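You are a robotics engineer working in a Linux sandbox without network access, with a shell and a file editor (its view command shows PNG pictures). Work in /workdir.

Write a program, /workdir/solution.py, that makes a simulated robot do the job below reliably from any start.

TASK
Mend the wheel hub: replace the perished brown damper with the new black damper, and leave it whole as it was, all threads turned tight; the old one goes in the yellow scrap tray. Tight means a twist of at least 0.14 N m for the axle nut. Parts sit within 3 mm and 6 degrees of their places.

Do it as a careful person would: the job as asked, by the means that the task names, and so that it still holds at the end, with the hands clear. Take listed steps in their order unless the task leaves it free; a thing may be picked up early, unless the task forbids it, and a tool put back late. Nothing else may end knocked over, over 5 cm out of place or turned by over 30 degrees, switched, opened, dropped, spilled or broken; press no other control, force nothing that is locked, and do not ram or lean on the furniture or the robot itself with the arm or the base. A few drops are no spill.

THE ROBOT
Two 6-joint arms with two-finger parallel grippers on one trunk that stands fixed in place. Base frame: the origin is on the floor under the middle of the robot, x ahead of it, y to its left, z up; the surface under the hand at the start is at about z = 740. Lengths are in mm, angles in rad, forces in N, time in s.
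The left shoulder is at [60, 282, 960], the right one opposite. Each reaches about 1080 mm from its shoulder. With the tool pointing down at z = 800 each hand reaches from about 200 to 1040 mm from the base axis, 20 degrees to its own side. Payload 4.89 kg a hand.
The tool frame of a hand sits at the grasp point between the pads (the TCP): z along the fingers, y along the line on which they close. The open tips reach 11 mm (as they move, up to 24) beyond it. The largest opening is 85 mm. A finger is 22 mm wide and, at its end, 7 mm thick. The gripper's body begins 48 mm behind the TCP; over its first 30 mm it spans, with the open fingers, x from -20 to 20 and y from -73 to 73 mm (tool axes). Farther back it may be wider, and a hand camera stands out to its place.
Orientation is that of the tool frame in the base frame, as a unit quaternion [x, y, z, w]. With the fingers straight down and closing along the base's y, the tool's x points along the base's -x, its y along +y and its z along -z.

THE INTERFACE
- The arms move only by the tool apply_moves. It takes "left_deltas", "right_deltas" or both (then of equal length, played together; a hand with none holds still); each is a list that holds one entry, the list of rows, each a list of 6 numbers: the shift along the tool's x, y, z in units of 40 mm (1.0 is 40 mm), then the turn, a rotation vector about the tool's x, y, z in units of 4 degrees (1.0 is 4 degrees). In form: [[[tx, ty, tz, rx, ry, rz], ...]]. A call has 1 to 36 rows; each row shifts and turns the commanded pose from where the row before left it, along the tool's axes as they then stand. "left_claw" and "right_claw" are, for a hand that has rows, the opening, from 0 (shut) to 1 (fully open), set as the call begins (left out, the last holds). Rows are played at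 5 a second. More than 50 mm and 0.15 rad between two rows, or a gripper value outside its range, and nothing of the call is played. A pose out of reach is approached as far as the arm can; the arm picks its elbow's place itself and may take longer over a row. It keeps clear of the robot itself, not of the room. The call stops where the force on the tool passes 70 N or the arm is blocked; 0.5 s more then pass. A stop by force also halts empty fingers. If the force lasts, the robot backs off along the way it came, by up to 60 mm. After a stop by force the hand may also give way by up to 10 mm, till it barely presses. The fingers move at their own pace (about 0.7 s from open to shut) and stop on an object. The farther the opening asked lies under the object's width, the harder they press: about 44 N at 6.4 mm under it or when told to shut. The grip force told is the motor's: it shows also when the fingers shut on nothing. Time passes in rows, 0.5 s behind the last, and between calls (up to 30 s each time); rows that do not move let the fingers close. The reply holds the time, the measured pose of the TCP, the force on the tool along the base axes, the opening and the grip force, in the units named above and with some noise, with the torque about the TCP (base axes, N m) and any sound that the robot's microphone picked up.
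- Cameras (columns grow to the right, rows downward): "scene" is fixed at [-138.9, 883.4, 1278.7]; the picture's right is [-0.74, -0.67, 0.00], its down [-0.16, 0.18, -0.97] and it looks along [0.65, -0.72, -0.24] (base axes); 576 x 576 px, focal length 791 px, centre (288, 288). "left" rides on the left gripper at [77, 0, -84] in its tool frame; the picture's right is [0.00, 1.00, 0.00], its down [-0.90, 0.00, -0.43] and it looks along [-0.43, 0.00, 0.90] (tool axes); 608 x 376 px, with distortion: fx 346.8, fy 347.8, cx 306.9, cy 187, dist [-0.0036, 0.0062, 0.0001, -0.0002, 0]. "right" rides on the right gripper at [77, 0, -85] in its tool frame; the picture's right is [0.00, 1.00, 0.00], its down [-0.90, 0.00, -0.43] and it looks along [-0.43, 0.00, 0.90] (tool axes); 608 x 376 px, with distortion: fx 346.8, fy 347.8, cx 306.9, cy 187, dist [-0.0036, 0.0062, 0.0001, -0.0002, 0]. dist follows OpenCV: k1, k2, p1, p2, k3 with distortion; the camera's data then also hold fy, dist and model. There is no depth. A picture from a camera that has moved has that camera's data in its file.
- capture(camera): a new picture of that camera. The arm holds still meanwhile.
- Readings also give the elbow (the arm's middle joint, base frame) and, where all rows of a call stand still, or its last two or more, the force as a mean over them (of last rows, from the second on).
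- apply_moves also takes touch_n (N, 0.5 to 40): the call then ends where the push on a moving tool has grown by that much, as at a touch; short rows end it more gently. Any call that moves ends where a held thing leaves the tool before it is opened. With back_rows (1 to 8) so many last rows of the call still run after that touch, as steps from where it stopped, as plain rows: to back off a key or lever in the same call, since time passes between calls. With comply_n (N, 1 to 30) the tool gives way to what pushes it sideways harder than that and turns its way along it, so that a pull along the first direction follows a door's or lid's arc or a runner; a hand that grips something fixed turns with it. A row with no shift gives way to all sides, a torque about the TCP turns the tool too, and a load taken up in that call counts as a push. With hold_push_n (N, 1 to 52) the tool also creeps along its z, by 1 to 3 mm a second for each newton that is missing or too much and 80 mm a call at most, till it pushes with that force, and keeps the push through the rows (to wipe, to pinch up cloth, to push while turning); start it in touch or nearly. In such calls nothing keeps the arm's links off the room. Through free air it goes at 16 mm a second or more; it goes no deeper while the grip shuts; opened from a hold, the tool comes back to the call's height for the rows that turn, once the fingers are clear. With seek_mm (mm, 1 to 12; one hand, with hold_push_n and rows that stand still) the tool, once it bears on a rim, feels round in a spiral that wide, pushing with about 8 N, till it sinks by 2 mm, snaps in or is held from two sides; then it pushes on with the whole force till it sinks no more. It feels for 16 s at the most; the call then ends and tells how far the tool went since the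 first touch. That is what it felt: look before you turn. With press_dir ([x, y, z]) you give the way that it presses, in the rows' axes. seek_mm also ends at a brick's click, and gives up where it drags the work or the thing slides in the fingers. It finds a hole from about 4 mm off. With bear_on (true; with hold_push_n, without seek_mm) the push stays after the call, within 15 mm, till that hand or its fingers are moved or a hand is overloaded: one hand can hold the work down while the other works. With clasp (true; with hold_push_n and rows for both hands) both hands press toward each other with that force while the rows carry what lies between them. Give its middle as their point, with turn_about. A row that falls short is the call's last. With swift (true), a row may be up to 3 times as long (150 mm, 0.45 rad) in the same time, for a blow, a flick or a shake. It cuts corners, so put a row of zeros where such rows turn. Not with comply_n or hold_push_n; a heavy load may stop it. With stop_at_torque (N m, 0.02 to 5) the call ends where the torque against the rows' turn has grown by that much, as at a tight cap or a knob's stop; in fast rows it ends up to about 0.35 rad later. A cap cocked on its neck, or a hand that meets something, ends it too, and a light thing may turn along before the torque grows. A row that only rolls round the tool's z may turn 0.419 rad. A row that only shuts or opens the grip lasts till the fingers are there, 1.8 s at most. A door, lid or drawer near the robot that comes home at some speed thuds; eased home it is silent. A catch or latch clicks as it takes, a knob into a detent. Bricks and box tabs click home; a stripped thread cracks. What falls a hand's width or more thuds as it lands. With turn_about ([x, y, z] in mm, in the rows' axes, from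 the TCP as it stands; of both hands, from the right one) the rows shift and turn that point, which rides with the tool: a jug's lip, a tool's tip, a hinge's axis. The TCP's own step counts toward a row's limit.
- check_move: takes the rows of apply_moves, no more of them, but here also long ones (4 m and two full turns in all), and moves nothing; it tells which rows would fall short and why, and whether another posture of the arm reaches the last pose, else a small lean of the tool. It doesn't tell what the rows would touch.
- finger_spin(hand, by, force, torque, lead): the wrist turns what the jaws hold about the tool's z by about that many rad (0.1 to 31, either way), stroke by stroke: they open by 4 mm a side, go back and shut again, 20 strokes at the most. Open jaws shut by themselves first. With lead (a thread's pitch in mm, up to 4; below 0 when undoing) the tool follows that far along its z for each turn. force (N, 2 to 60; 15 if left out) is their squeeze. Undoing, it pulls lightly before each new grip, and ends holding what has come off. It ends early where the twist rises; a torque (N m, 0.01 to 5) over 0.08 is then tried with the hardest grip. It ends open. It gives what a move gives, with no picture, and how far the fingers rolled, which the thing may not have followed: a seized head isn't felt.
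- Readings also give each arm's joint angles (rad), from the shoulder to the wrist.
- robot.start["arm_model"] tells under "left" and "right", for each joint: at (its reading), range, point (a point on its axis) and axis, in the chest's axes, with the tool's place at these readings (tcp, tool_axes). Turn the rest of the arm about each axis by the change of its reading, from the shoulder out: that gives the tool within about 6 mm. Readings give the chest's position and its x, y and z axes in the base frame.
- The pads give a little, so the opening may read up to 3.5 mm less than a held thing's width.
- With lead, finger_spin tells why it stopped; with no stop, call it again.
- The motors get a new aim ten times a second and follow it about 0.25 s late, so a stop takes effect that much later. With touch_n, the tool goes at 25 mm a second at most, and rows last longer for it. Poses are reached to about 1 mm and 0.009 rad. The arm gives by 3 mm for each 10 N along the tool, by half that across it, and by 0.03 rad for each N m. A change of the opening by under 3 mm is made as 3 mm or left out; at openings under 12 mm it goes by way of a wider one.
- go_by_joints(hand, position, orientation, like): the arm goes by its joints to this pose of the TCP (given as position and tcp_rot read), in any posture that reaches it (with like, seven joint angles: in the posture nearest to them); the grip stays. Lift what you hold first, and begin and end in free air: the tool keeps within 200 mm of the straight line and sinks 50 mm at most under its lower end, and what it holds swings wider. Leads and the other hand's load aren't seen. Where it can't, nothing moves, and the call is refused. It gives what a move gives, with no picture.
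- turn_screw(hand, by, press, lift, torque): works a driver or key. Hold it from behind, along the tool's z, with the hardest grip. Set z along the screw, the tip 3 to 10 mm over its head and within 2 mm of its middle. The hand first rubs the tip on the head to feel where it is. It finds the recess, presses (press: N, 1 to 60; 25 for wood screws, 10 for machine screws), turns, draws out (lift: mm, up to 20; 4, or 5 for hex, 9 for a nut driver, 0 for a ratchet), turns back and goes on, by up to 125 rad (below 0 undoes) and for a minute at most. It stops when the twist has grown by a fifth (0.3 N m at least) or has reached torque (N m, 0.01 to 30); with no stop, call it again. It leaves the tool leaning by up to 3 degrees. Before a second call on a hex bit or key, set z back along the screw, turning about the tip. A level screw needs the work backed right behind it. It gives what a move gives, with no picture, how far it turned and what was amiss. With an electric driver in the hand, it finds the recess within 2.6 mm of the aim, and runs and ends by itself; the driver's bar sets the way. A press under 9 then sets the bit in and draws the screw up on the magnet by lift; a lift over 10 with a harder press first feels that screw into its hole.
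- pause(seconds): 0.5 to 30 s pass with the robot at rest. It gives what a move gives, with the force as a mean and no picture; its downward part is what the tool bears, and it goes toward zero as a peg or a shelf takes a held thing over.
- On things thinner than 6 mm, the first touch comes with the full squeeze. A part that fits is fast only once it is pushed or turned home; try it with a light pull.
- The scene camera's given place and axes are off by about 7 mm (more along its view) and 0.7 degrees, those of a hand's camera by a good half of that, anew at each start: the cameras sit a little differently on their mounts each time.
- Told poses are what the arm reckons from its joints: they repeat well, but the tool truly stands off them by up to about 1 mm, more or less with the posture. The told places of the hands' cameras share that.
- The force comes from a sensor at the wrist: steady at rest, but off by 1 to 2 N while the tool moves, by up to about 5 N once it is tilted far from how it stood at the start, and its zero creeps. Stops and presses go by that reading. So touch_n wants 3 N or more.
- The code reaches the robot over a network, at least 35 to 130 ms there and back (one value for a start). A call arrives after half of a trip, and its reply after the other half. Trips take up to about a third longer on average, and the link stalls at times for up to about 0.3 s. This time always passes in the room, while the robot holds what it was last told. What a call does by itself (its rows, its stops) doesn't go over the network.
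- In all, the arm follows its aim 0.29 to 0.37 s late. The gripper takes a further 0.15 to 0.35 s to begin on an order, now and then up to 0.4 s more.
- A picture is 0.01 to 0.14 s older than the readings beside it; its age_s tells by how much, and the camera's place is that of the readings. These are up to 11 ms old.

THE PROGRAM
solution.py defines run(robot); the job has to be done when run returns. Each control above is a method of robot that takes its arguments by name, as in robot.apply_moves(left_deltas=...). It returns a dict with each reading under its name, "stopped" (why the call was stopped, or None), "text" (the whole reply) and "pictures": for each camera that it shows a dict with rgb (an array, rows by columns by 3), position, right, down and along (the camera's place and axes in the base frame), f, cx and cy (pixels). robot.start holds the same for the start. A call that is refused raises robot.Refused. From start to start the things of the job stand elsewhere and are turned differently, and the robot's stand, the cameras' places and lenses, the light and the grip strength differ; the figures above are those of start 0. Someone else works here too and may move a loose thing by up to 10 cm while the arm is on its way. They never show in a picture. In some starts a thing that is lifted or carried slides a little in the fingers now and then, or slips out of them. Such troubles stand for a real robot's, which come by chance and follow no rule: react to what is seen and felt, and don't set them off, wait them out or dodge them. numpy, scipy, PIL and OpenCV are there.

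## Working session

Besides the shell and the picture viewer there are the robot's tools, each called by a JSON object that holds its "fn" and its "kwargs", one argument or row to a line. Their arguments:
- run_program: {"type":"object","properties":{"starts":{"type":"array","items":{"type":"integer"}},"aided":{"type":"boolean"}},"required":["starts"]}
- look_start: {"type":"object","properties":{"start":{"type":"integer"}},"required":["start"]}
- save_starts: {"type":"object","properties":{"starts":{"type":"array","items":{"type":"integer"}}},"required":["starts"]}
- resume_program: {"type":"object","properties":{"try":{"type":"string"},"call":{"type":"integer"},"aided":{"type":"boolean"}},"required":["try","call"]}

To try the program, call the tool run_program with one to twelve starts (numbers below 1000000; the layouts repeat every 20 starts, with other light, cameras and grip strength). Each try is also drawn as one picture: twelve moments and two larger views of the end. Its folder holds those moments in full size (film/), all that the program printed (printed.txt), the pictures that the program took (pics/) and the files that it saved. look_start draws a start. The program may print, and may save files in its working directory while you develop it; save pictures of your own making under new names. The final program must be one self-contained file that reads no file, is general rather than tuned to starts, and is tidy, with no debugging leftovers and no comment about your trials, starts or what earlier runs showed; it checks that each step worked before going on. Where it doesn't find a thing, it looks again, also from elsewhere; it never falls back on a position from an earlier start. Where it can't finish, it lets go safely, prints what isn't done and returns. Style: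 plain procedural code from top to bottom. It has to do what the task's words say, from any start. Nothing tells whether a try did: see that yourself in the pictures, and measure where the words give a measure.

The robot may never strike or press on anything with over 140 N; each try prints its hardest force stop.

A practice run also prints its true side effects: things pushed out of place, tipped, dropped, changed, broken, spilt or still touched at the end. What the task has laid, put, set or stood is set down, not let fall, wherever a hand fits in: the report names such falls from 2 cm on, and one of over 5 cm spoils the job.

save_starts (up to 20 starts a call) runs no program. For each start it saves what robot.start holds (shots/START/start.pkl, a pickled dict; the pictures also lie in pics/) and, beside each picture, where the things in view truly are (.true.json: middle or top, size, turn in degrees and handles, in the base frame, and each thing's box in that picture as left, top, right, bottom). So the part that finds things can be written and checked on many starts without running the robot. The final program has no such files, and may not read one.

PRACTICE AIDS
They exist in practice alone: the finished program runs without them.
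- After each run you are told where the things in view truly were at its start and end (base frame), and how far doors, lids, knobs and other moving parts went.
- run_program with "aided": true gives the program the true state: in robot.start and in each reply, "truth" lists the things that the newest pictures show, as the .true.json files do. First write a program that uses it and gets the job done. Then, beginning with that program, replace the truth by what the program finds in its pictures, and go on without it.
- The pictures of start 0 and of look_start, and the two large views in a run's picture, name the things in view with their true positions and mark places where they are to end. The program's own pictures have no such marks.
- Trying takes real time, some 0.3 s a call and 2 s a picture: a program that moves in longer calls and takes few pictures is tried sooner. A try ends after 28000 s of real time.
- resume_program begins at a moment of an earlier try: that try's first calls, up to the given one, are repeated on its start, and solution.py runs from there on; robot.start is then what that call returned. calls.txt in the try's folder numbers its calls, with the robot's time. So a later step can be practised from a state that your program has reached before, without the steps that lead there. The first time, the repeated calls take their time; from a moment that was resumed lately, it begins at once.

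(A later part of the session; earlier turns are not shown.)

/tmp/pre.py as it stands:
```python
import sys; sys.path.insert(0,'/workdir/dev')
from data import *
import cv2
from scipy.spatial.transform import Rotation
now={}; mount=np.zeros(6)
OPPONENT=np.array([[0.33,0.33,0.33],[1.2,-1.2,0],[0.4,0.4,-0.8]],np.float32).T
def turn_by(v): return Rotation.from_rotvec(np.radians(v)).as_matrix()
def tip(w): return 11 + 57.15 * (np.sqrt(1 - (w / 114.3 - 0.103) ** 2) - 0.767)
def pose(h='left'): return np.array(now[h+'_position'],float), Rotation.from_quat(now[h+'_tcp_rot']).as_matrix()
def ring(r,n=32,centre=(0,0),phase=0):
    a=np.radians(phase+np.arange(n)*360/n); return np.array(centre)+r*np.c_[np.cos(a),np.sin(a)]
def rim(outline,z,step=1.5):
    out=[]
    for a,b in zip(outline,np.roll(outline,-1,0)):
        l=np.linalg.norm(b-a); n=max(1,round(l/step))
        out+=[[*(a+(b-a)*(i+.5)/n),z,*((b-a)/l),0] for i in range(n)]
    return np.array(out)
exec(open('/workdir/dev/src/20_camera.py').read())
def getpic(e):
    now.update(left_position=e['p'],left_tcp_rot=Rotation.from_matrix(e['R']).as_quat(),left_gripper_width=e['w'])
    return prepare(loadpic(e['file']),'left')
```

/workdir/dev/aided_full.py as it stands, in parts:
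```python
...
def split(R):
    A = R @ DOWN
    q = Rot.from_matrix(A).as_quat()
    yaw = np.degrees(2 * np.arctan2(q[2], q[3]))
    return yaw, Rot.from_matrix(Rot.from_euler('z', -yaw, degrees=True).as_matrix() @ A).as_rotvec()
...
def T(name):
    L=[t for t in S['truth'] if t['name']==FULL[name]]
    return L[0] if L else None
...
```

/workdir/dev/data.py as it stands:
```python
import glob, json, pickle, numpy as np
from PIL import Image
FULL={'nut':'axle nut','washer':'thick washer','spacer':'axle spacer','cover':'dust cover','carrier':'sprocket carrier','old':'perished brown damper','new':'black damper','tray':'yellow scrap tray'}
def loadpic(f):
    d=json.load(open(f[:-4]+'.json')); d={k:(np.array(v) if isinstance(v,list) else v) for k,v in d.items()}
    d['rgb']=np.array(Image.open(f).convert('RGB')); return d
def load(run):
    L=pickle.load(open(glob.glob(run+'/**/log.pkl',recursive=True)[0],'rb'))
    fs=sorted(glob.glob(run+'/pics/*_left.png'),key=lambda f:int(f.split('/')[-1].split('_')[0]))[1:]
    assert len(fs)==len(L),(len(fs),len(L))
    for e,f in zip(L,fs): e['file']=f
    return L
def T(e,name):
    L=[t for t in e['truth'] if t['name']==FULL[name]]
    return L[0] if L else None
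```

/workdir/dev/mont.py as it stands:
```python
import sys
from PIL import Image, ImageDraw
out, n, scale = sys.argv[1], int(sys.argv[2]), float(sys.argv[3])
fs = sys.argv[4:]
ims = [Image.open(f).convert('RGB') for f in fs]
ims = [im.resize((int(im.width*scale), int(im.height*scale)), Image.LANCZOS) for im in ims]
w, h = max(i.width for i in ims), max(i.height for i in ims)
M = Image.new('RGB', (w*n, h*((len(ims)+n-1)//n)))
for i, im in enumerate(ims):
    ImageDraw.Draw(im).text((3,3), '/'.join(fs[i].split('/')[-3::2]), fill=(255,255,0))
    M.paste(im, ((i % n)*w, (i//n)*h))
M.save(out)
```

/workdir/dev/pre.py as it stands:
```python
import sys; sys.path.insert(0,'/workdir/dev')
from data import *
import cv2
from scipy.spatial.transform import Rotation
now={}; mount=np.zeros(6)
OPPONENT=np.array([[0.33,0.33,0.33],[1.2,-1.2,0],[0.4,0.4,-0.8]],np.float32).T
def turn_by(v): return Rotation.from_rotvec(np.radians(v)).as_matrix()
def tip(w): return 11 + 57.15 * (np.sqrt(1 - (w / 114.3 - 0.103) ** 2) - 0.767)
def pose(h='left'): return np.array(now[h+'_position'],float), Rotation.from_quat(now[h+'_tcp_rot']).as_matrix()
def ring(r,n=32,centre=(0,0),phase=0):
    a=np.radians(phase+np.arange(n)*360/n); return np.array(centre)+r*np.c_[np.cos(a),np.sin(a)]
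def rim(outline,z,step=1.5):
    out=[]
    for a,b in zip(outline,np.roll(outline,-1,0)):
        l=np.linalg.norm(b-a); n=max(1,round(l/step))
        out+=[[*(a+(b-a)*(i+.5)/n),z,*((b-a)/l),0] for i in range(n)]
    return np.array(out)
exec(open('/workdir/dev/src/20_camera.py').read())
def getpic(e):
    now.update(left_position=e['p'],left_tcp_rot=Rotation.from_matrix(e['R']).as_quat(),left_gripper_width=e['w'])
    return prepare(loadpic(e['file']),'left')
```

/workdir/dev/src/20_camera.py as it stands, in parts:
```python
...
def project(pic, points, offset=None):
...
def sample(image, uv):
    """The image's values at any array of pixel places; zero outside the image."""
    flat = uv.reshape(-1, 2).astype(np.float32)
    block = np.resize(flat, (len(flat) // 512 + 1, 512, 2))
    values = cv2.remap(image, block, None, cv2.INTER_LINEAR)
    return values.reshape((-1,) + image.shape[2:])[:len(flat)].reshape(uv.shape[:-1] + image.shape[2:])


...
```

View /tmp/m.png

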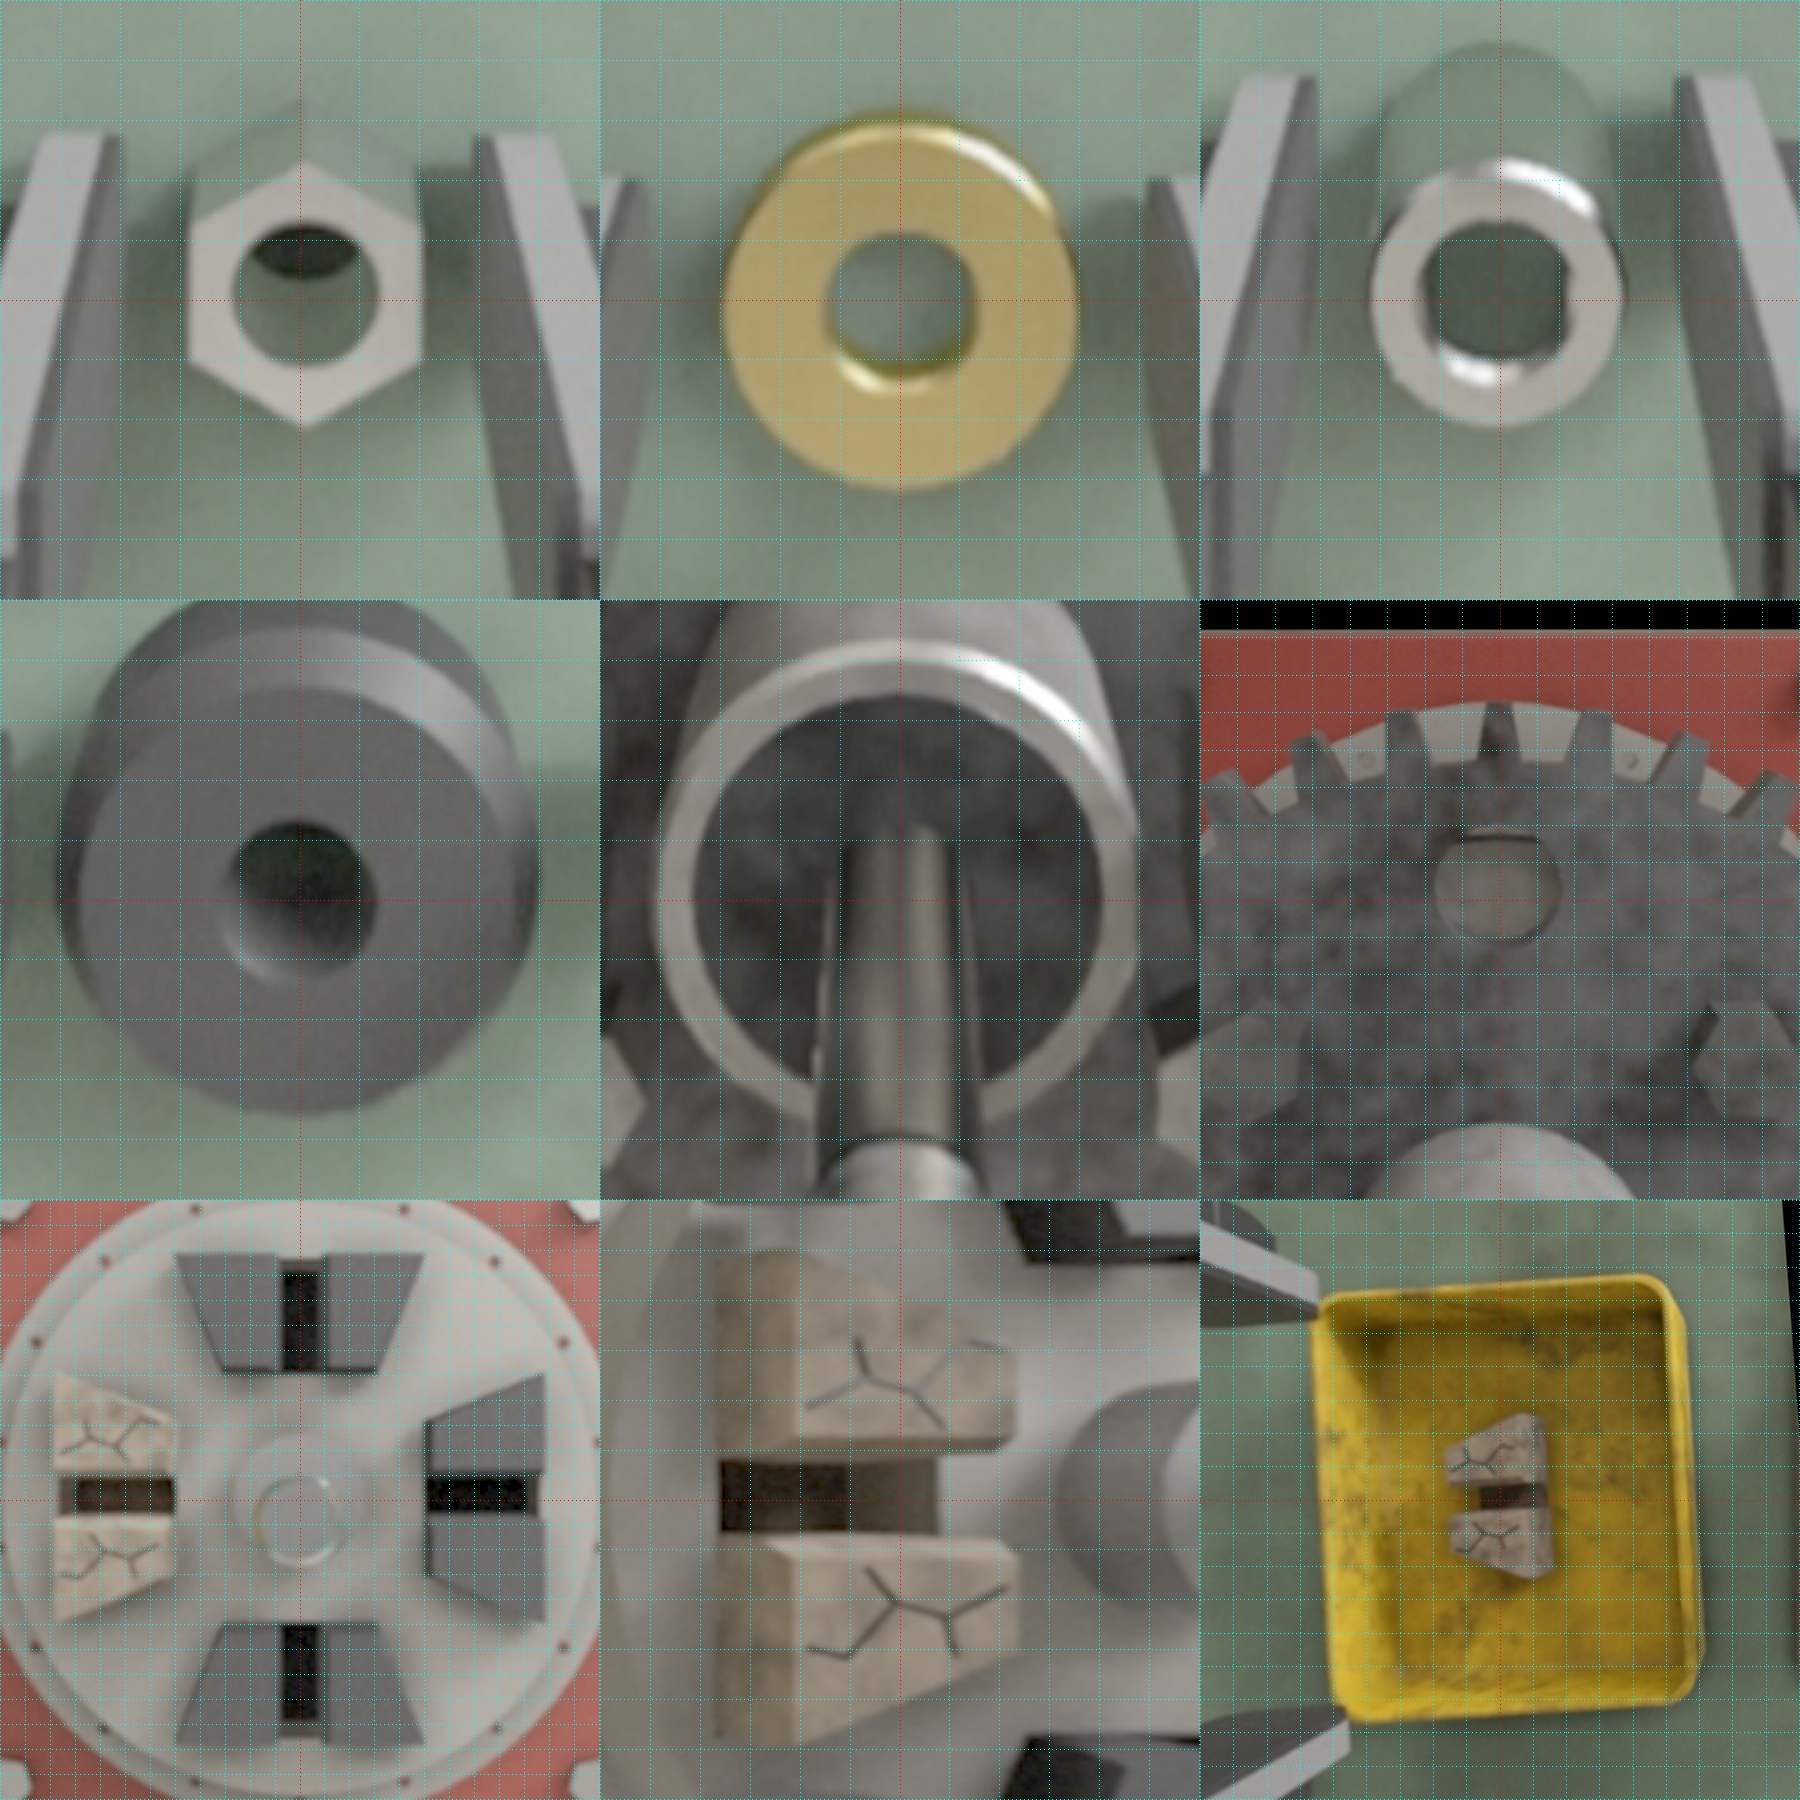

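```bash
cd /workdir && cat > /tmp/t.py <<'E'
exec(open('/workdir/dev/geo.py').read())
np.set_printoptions(suppress=True,linewidth=200,precision=2)
CAL=pickle.load(open('/workdir/dev/cal.pkl','rb'))
for run in CAL:
    L=load(run); mount[:]=CAL[run][3:9]; hub=np.array(T(L[1],'nut')['centre'][:2])+CAL[run][:2]
    print(run)
    def E(tag,k=0): return [e for e in L if e['tag']==tag][k]
    def col(e,P,lab):
        pic=getpic(e); c=np.log(sample(pic['image'],project(pic,P))+6); r,g,b=c.T
        G=np.log(pic['image'][pic['green']>0]+6); G=np.median(G,0)
        print('  %-8s r-g %5.2f %.2f  g-b %5.2f %.2f  g-light %5.2f %.2f | bench r-g %.2f g-b %.2f g %.0f'%(lab,np.median(r-g),np.std(r-g),np.median(g-b),np.std(g-b),np.median(g)-G[1],np.std(g),G[0]-G[1],G[1]-G[2],np.exp(G[1])))
    def rg(c,r,z): return np.c_[ring(r,24,c[:2]),np.full(24,z)]
    for n,r,z in (('nut',8,749.6),('washer',11,743.7),('spacer',8.5,758),('cover',12,752),('carrier',35,768)):
        e=E('look '+n,-1); col(e,rg(T(e,n)['centre'],r,z),n)
    for n,tag,z in (('new','look new',766),('old','open',828)):
        e=E(tag); t=T(e,n); P=np.array([[x,y,0] for x in(-6,0,6) for y in (-13,-9,9,13)])@turn_by([0,0,t['yaw']]).T+[*t['centre'][:2],z]; col(e,P,n)
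    e=E('binned'); col(e,rg(T(e,'tray')['centre'],35,744),'tray')
    e=E('open'); col(e,np.c_[ring(98,4,hub,40),np.full(4,746)],'plate'); col(e,rg(hub+[-115,175],5,746),'board'); col(e,rg(hub,20,818),'face')
    col(L[1],rg(hub,13,894.7),'washerH')
E
python3 /tmp/t.py
```

```text
/workdir/runs/010_start1
  nut      r-g  0.03 0.00  g-b  0.08 0.00  g-light  0.06 0.02 | bench r-g -0.17 g-b 0.19 g 111
  washer   r-g  0.18 0.00  g-b  0.68 0.01  g-light -0.11 0.02 | bench r-g -0.17 g-b 0.19 g 126
  spacer   r-g  0.03 0.01  g-b  0.09 0.01  g-light -0.03 0.06 | bench r-g -0.17 g-b 0.19 g 127
  cover    r-g  0.02 0.01  g-b  0.02 0.01  g-light -0.82 0.01 | bench r-g -0.17 g-b 0.19 g 118
  carrier  r-g  0.02 0.01  g-b  0.04 0.03  g-light -0.61 0.19 | bench r-g -0.17 g-b 0.19 g 113
  new      r-g  0.04 0.01  g-b  0.05 0.01  g-light -0.92 0.04 | bench r-g -0.15 g-b 0.22 g 101
  old      r-g  0.14 0.01  g-b  0.19 0.01  g-light -0.10 0.06 | bench r-g -0.15 g-b 0.22 g 110
  tray     r-g  0.30 0.02  g-b  1.45 0.20  g-light -0.21 0.12 | bench r-g -0.14 g-b 0.21 g 92
  plate    r-g  0.87 0.05  g-b  0.16 0.03  g-light -0.81 0.21 | bench r-g -0.15 g-b 0.22 g 110
  board    r-g  0.17 0.01  g-b  0.30 0.00  g-light  0.32 0.03 | bench r-g -0.15 g-b 0.22 g 110
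  face     r-g  0.05 0.01  g-b  0.09 0.01  g-light -0.14 0.11 | bench r-g -0.15 g-b 0.22 g 110
  washerH  r-g  0.17 0.01  g-b  0.65 0.04  g-light -0.30 0.20 | bench r-g -0.15 g-b 0.20 g 107
/workdir/runs/010_start13
  nut      r-g  0.04 0.01  g-b  0.08 0.01  g-light  0.15 0.02 | bench r-g -0.16 g-b 0.21 g 107
  washer   r-g  0.19 0.01  g-b  0.68 0.02  g-light -0.07 0.02 | bench r-g -0.15 g-b 0.21 g 114
  spacer   r-g  0.03 0.01  g-b  0.09 0.02  g-light -0.03 0.10 | bench r-g -0.16 g-b 0.21 g 106
  cover    r-g  0.02 0.02  g-b  0.03 0.02  g-light -0.82 0.03 | bench r-g -0.16 g-b 0.21 g 103
  carrier  r-g  0.03 0.02  g-b  0.05 0.02  g-light -0.50 0.18 | bench r-g -0.16 g-b 0.20 g 104
  new      r-g  0.05 0.02  g-b  0.06 0.03  g-light -0.89 0.07 | bench r-g -0.15 g-b 0.22 g 84
  old      r-g  0.15 0.01  g-b  0.20 0.02  g-light -0.11 0.07 | bench r-g -0.15 g-b 0.21 g 111
  tray     r-g  0.29 0.02  g-b  1.45 0.20  g-light -0.09 0.13 | bench r-g -0.14 g-b 0.23 g 95
  plate    r-g  0.84 0.07  g-b  0.13 0.02  g-light -0.77 0.22 | bench r-g -0.15 g-b 0.21 g 111
  board    r-g  0.18 0.01  g-b  0.33 0.01  g-light  0.29 0.02 | bench r-g -0.15 g-b 0.21 g 111
  face     r-g  0.05 0.01  g-b  0.09 0.01  g-light  0.03 0.11 | bench r-g -0.15 g-b 0.21 g 111
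  washerH  r-g  0.15 0.01  g-b  0.63 0.04  g-light  0.06 0.24 | bench r-g -0.15 g-b 0.21 g 109
/workdir/runs/010_start14
  nut      r-g  0.13 0.01  g-b  0.12 0.01  g-light -0.26 0.04 | bench r-g -0.04 g-b 0.28 g 127
  washer   r-g  0.29 0.01  g-b  0.75 0.01  g-light -0.39 0.05 | bench r-g -0.04 g-b 0.28 g 131
  spacer   r-g  0.12 0.01  g-b  0.13 0.01  g-light -0.44 0.09 | bench r-g -0.05 g-b 0.28 g 125
  cover    r-g  0.14 0.01  g-b  0.10 0.01  g-light -0.90 0.01 | bench r-g -0.04 g-b 0.28 g 119
  carrier  r-g  0.15 0.02  g-b  0.11 0.03  g-light -0.78 0.23 | bench r-g -0.05 g-b 0.27 g 109
  new      r-g  0.15 0.01  g-b  0.10 0.01  g-light -1.01 0.04 | bench r-g -0.05 g-b 0.27 g 122
  old      r-g  0.28 0.01  g-b  0.28 0.01  g-light -0.22 0.07 | bench r-g -0.04 g-b 0.28 g 114
  tray     r-g  0.42 0.06  g-b  1.55 0.56  g-light -0.16 0.22 | bench r-g -0.05 g-b 0.27 g 83
  plate    r-g  1.07 0.03  g-b  0.26 0.02  g-light -0.96 0.26 | bench r-g -0.04 g-b 0.28 g 114
  board    r-g  0.30 0.00  g-b  0.37 0.02  g-light  0.04 0.11 | bench r-g -0.04 g-b 0.28 g 114
  face     r-g  0.16 0.01  g-b  0.14 0.01  g-light -0.46 0.16 | bench r-g -0.04 g-b 0.28 g 114
  washerH  r-g  0.26 0.02  g-b  0.71 0.05  g-light -0.56 0.18 | bench r-g -0.05 g-b 0.28 g 124
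/workdir/runs/010_start2
  nut      r-g  0.05 0.02  g-b  0.09 0.02  g-light  0.08 0.11 | bench r-g -0.13 g-b 0.21 g 118
  washer   r-g  0.22 0.01  g-b  0.69 0.02  g-light -0.07 0.02 | bench r-g -0.12 g-b 0.21 g 116
  spacer   r-g  0.06 0.01  g-b  0.09 0.02  g-light -0.04 0.10 | bench r-g -0.13 g-b 0.21 g 123
  cover    r-g  0.06 0.02  g-b  0.03 0.01  g-light -0.80 0.03 | bench r-g -0.13 g-b 0.21 g 128
  carrier  r-g  0.06 0.02  g-b  0.06 0.03  g-light -0.59 0.18 | bench r-g -0.14 g-b 0.20 g 105
  new      r-g  0.09 0.02  g-b  0.06 0.01  g-light -0.85 0.06 | bench r-g -0.12 g-b 0.22 g 101
  old      r-g  0.19 0.01  g-b  0.21 0.01  g-light -0.10 0.16 | bench r-g -0.11 g-b 0.22 g 105
  tray     r-g  0.32 0.02  g-b  1.35 0.27  g-light -0.07 0.12 | bench r-g -0.12 g-b 0.22 g 102
  plate    r-g  0.88 0.06  g-b  0.17 0.04  g-light -0.80 0.19 | bench r-g -0.11 g-b 0.22 g 105
  board    r-g  0.21 0.01  g-b  0.32 0.01  g-light  0.28 0.02 | bench r-g -0.11 g-b 0.22 g 105
  face     r-g  0.08 0.01  g-b  0.10 0.01  g-light  0.02 0.11 | bench r-g -0.11 g-b 0.22 g 105
  washerH  r-g  0.18 0.01  g-b  0.64 0.03  g-light -0.00 0.24 | bench r-g -0.11 g-b 0.21 g 110
/workdir/runs/010_start3
  nut      r-g  0.01 0.01  g-b  0.07 0.01  g-light  0.09 0.04 | bench r-g -0.18 g-b 0.18 g 116
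  washer   r-g  0.17 0.00  g-b  0.68 0.01  g-light -0.09 0.02 | bench r-g -0.18 g-b 0.18 g 116
  spacer   r-g  0.02 0.01  g-b  0.08 0.02  g-light -0.00 0.08 | bench r-g -0.18 g-b 0.18 g 114
  cover    r-g  0.00 0.01  g-b  0.01 0.01  g-light -0.85 0.02 | bench r-g -0.18 g-b 0.18 g 109
  carrier  r-g  0.01 0.01  g-b  0.03 0.02  g-light -0.59 0.19 | bench r-g -0.19 g-b 0.18 g 101
  new      r-g  0.01 0.01  g-b  0.00 0.01  g-light -0.86 0.05 | bench r-g -0.19 g-b 0.17 g 114
  old      r-g  0.13 0.01  g-b  0.18 0.01  g-light -0.22 0.14 | bench r-g -0.16 g-b 0.18 g 113
  tray     r-g  0.28 0.03  g-b  1.35 0.27  g-light -0.13 0.11 | bench r-g -0.18 g-b 0.18 g 102
  plate    r-g  0.81 0.06  g-b  0.11 0.01  g-light -0.86 0.22 | bench r-g -0.16 g-b 0.18 g 113
  board    r-g  0.16 0.00  g-b  0.29 0.01  g-light  0.20 0.04 | bench r-g -0.16 g-b 0.18 g 113
  face     r-g  0.03 0.01  g-b  0.07 0.01  g-light -0.16 0.11 | bench r-g -0.16 g-b 0.18 g 113
  washerH  r-g  0.15 0.01  g-b  0.62 0.04  g-light -0.24 0.23 | bench r-g -0.17 g-b 0.17 g 116
/workdir/runs/010_start9
  nut      r-g  0.05 0.01  g-b  0.10 0.01  g-light  0.08 0.01 | bench r-g -0.14 g-b 0.22 g 109
  washer   r-g  0.20 0.00  g-b  0.71 0.01  g-light -0.10 0.02 | bench r-g -0.14 g-b 0.22 g 112
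  spacer   r-g  0.04 0.03  g-b  0.13 0.02  g-light -0.12 0.21 | bench r-g -0.15 g-b 0.22 g 108
  cover    r-g  0.05 0.01  g-b  0.05 0.01  g-light -0.83 0.01 | bench r-g -0.14 g-b 0.22 g 111
  carrier  r-g  0.05 0.01  g-b  0.07 0.03  g-light -0.64 0.20 | bench r-g -0.15 g-b 0.22 g 102
  new      r-g  0.04 0.02  g-b  0.06 0.01  g-light -0.95 0.05 | bench r-g -0.15 g-b 0.21 g 109
  old      r-g  0.10 0.08  g-b  0.16 0.09  g-light -0.23 0.44 | bench r-g -0.14 g-b 0.22 g 110
  tray     r-g  0.29 0.05  g-b  1.50 0.57  g-light -0.18 0.13 | bench r-g -0.15 g-b 0.22 g 89
  plate    r-g  0.84 0.35  g-b  0.14 0.03  g-light -0.78 0.33 | bench r-g -0.14 g-b 0.22 g 110
  board    r-g  0.21 0.00  g-b  0.36 0.00  g-light  0.16 0.01 | bench r-g -0.14 g-b 0.22 g 110
  face     r-g  0.05 0.01  g-b  0.10 0.01  g-light -0.06 0.22 | bench r-g -0.14 g-b 0.22 g 110
  washerH  r-g  0.15 0.05  g-b  0.53 0.21  g-light -0.26 0.14 | bench r-g -0.15 g-b 0.22 g 115
```

```bash
cd /workdir && cat > /tmp/t.py <<'E'
exec(open('/workdir/dev/geo.py').read())
for s in range(20):
    st=pickle.load(open('/workdir/shots/%d/start.pkl'%s,'rb')); o='%2d'%s
    for n,pic in st['pictures'].items():
        r,g,b=np.moveaxis(np.log(cv2.GaussianBlur(pic['rgb'].astype(np.float32),(0,0),1)+6),-1,0)
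        m=(2*g-r-b>0.2)&(r-g<0.08)&(g-b<.5)
        o+=' | %s %.2f r-g %.2f g-b %.2f g %3.0f sat %.3f'%(n,m.mean(),np.median((r-g)[m]),np.median((g-b)[m]),np.exp(np.median(g[m])),(pic['rgb'].max(2)>250).mean())
    print(o,np.round(st['left_position']),np.round(st['right_position']))
print(st.keys(), st['pictures']['scene'].keys())
E
python3 /tmp/t.py; python3 dev/mont.py /tmp/m.png 3 1 runs/010_*/pics/004_left.png runs/010_start14/pics/0{06,09,12}_left.png
```

```text
 0 | scene 0.17 r-g -0.10 g-b 0.25 g 106 sat 0.000 | right 0.47 r-g -0.07 g-b 0.27 g 103 sat 0.000 | left 0.34 r-g -0.11 g-b 0.24 g 120 sat 0.000 [ 627.  286. 1116.] [ 519. -211. 1151.]
 1 | scene 0.33 r-g -0.14 g-b 0.25 g 103 sat 0.022 | right 0.37 r-g -0.14 g-b 0.22 g  91 sat 0.000 | left 0.32 r-g -0.16 g-b 0.20 g 124 sat 0.000 [ 461.  380. 1092.] [ 560.   11. 1090.]
 2 | scene 0.22 r-g -0.10 g-b 0.25 g 109 sat 0.019 | right 0.36 r-g -0.15 g-b 0.21 g  95 sat 0.000 | left 0.35 r-g -0.12 g-b 0.21 g 118 sat 0.000 [ 402.  438. 1137.] [ 560.   36. 1090.]
 3 | scene 0.34 r-g -0.11 g-b 0.20 g 118 sat 0.006 | right 0.44 r-g -0.14 g-b 0.20 g 120 sat 0.032 | left 0.28 r-g -0.17 g-b 0.19 g 115 sat 0.000 [ 556.  434. 1096.] [ 474.   16. 1159.]
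 4 | scene 0.38 r-g -0.09 g-b 0.26 g  99 sat 0.000 | right 0.51 r-g -0.06 g-b 0.28 g 102 sat 0.000 | left 0.40 r-g -0.09 g-b 0.27 g  98 sat 0.000 [ 565.  318. 1099.] [ 512. -227. 1145.]
 5 | scene 0.26 r-g -0.08 g-b 0.26 g  99 sat 0.002 | right 0.46 r-g -0.08 g-b 0.26 g  92 sat 0.000 | left 0.37 r-g -0.09 g-b 0.26 g 108 sat 0.000 [ 490.  272. 1192.] [ 609. -281. 1142.]
 6 | scene 0.23 r-g -0.16 g-b 0.20 g 120 sat 0.001 | right 0.47 r-g -0.13 g-b 0.24 g 112 sat 0.000 | left 0.39 r-g -0.15 g-b 0.21 g 120 sat 0.000 [ 510.  233. 1160.] [ 572. -237. 1131.]
 7 | scene 0.31 r-g -0.10 g-b 0.26 g 154 sat 0.070 | right 0.51 r-g -0.09 g-b 0.24 g 125 sat 0.001 | left 0.35 r-g -0.10 g-b 0.24 g 125 sat 0.034 [ 545.  328. 1150.] [ 531. -180. 1135.]
 8 | scene 0.32 r-g -0.08 g-b 0.29 g  88 sat 0.000 | right 0.36 r-g -0.07 g-b 0.26 g  94 sat 0.000 | left 0.16 r-g -0.05 g-b 0.30 g  90 sat 0.000 [ 577.  382. 1130.] [ 472.  -51. 1133.]
 9 | scene 0.28 r-g -0.12 g-b 0.24 g 107 sat 0.000 | right 0.56 r-g -0.16 g-b 0.21 g 104 sat 0.000 | left 0.35 r-g -0.15 g-b 0.22 g 123 sat 0.000 [ 539.  154. 1160.] [ 626. -327. 1130.]
10 | scene 0.21 r-g -0.09 g-b 0.27 g 109 sat 0.001 | right 0.51 r-g -0.07 g-b 0.32 g 108 sat 0.003 | left 0.39 r-g -0.13 g-b 0.35 g 109 sat 0.000 [ 522.  203. 1104.] [ 605. -263. 1152.]
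11 | scene 0.26 r-g -0.13 g-b 0.23 g 103 sat 0.000 | right 0.39 r-g -0.10 g-b 0.22 g  93 sat 0.000 | left 0.18 r-g -0.09 g-b 0.23 g 109 sat 0.000 [ 532.  596. 1165.] [ 470.   65. 1142.]
12 | scene 0.29 r-g -0.12 g-b 0.26 g  98 sat 0.004 | right 0.52 r-g -0.09 g-b 0.28 g  93 sat 0.000 | left 0.32 r-g -0.16 g-b 0.25 g  97 sat 0.000 [ 418.  557. 1178.] [ 388.  -18. 1198.]
13 | scene 0.22 r-g -0.10 g-b 0.23 g 108 sat 0.048 | right 0.42 r-g -0.07 g-b 0.24 g  97 sat 0.000 | left 0.38 r-g -0.16 g-b 0.21 g 100 sat 0.000 [ 332.  451. 1143.] [ 474.   19. 1140.]
14 | scene 0.15 r-g -0.08 g-b 0.24 g 125 sat 0.050 | right 0.53 r-g -0.09 g-b 0.21 g 114 sat 0.028 | left 0.35 r-g -0.05 g-b 0.28 g 116 sat 0.000 [ 524.  200. 1172.] [ 528. -189. 1114.]
15 | scene 0.23 r-g -0.14 g-b 0.20 g 110 sat 0.045 | right 0.52 r-g -0.09 g-b 0.23 g 108 sat 0.026 | left 0.38 r-g -0.07 g-b 0.22 g 116 sat 0.002 [ 453.  397. 1151.] [ 470.  -68. 1164.]
16 | scene 0.21 r-g -0.10 g-b 0.26 g 100 sat 0.001 | right 0.50 r-g -0.07 g-b 0.28 g  90 sat 0.000 | left 0.39 r-g -0.15 g-b 0.23 g  91 sat 0.000 [ 528.  190. 1115.] [ 502. -249. 1102.]
17 | scene 0.32 r-g -0.09 g-b 0.23 g 112 sat 0.040 | right 0.46 r-g -0.10 g-b 0.22 g 105 sat 0.000 | left 0.23 r-g -0.05 g-b 0.25 g 122 sat 0.020 [ 488.  535. 1167.] [ 471.   53. 1092.]
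18 | scene 0.21 r-g -0.12 g-b 0.21 g 112 sat 0.029 | right 0.46 r-g -0.14 g-b 0.20 g 119 sat 0.006 | left 0.33 r-g -0.15 g-b 0.21 g 114 sat 0.000 [ 530.  276. 1127.] [ 530. -181. 1145.]
19 | scene 0.26 r-g -0.11 g-b 0.21 g 103 sat 0.000 | right 0.53 r-g -0.09 g-b 0.22 g  98 sat 0.000 | left 0.31 r-g -0.09 g-b 0.21 g 102 sat 0.000 [ 546.  281. 1169.] [ 522. -203. 1114.]
dict_keys(['stopped', 'text', 't', 'left_position', 'left_tcp_rot', 'left_wrist_force', 'left_moment', 'left_gripper_width', 'left_finger_force', 'left_joint angles', 'left_elbow', 'right_position', 'right_tcp_rot', 'right_wrist_force', 'right_moment', 'right_gripper_width', 'right_finger_force', 'right_joint angles', 'right_elbow', 'chest position', 'chest axes', 'pictures', 'arm_model']) dict_keys(['position', 'right', 'down', 'along', 'f', 'cx', 'cy', 'age_s', 'rgb'])Traceback (most recent call last):
  File "/workdir/dev/mont.py", line 5, in <module>
    ims = [Image.open(f).convert('RGB') for f in fs]
           ~~~~~~~~~~^^^
    fp = builtins.open(filename, "rb")
FileNotFoundError: [Errno 2] No such file or directory: 'runs/010_start14/pics/009_left.png'
```

View /tmp/m.png

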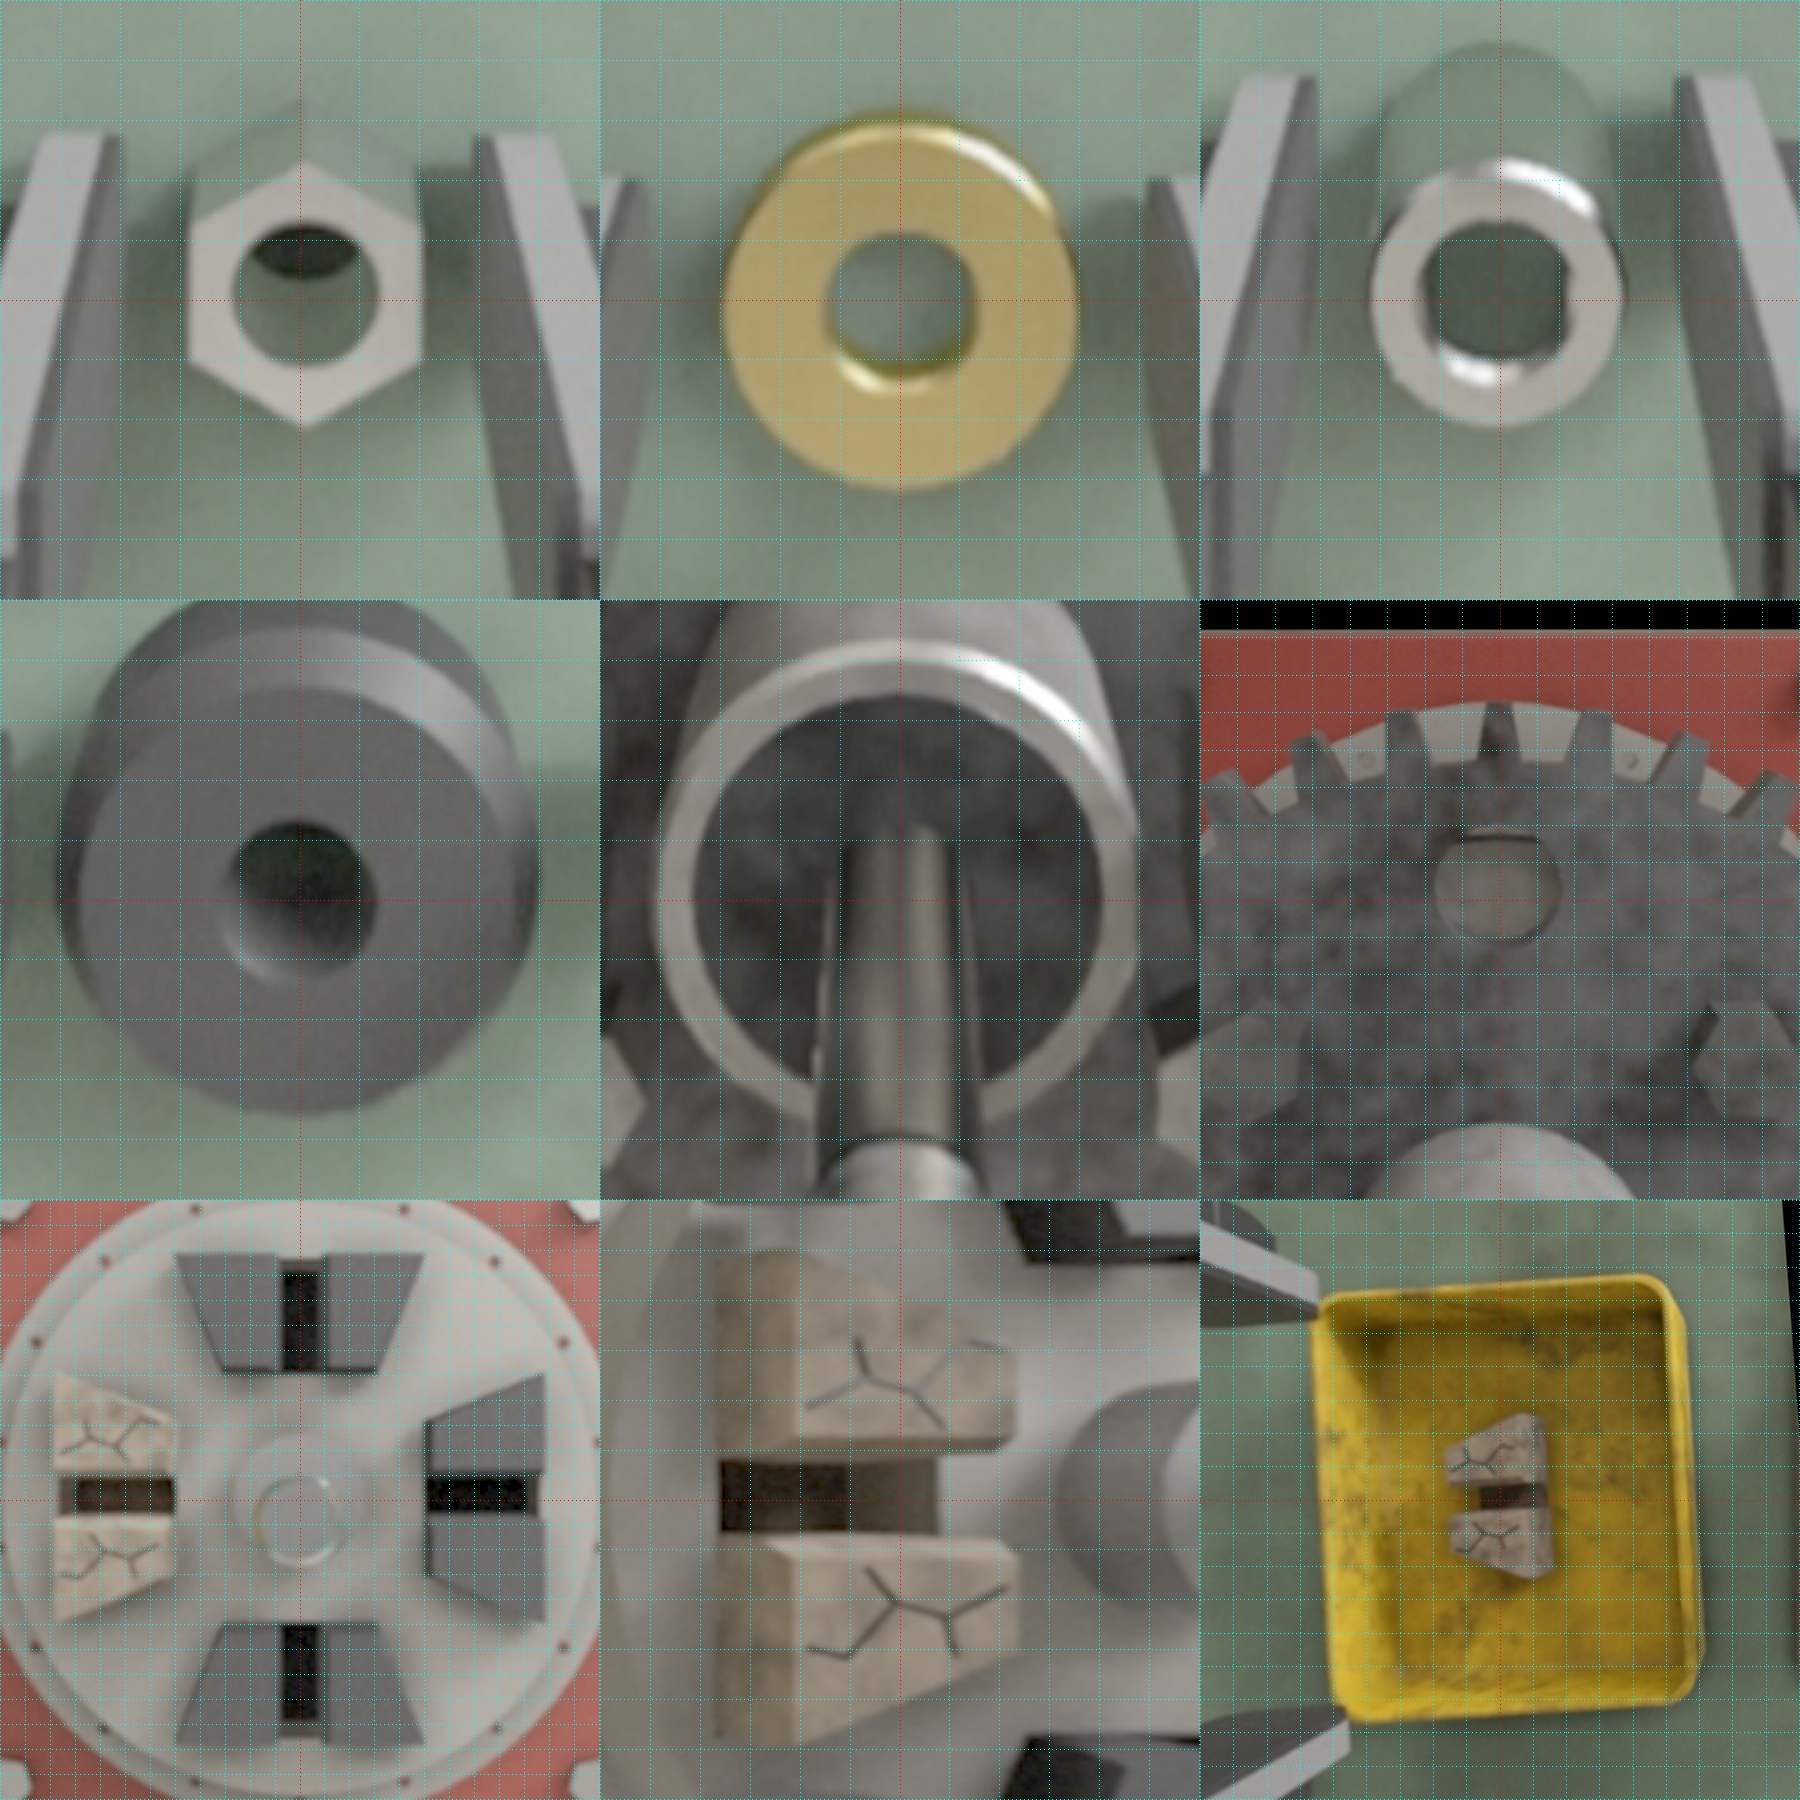

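```bash
cd /workdir && cat > dev/tags.py <<'E'
import sys,os; sys.path.insert(0,'/workdir/dev')
from data import *
# usage: tags.py ncols scale run:idx,idx ...
fs=[]
for a in sys.argv[3:]:
    r,ii=a.split(':'); L=load('/workdir/runs/'+r); fs+=[L[int(i)]['file'] for i in ii.split(',')]
os.system('python3 /workdir/dev/mont.py /tmp/m.png %s %s %s'%(sys.argv[1],sys.argv[2],' '.join(fs)))
E
python3 dev/tags.py 3 0.8 010_start1:0 010_start2:0 010_start9:0 010_start13:0 010_start14:0,1,2,3,24
```

```text
(no output)
```

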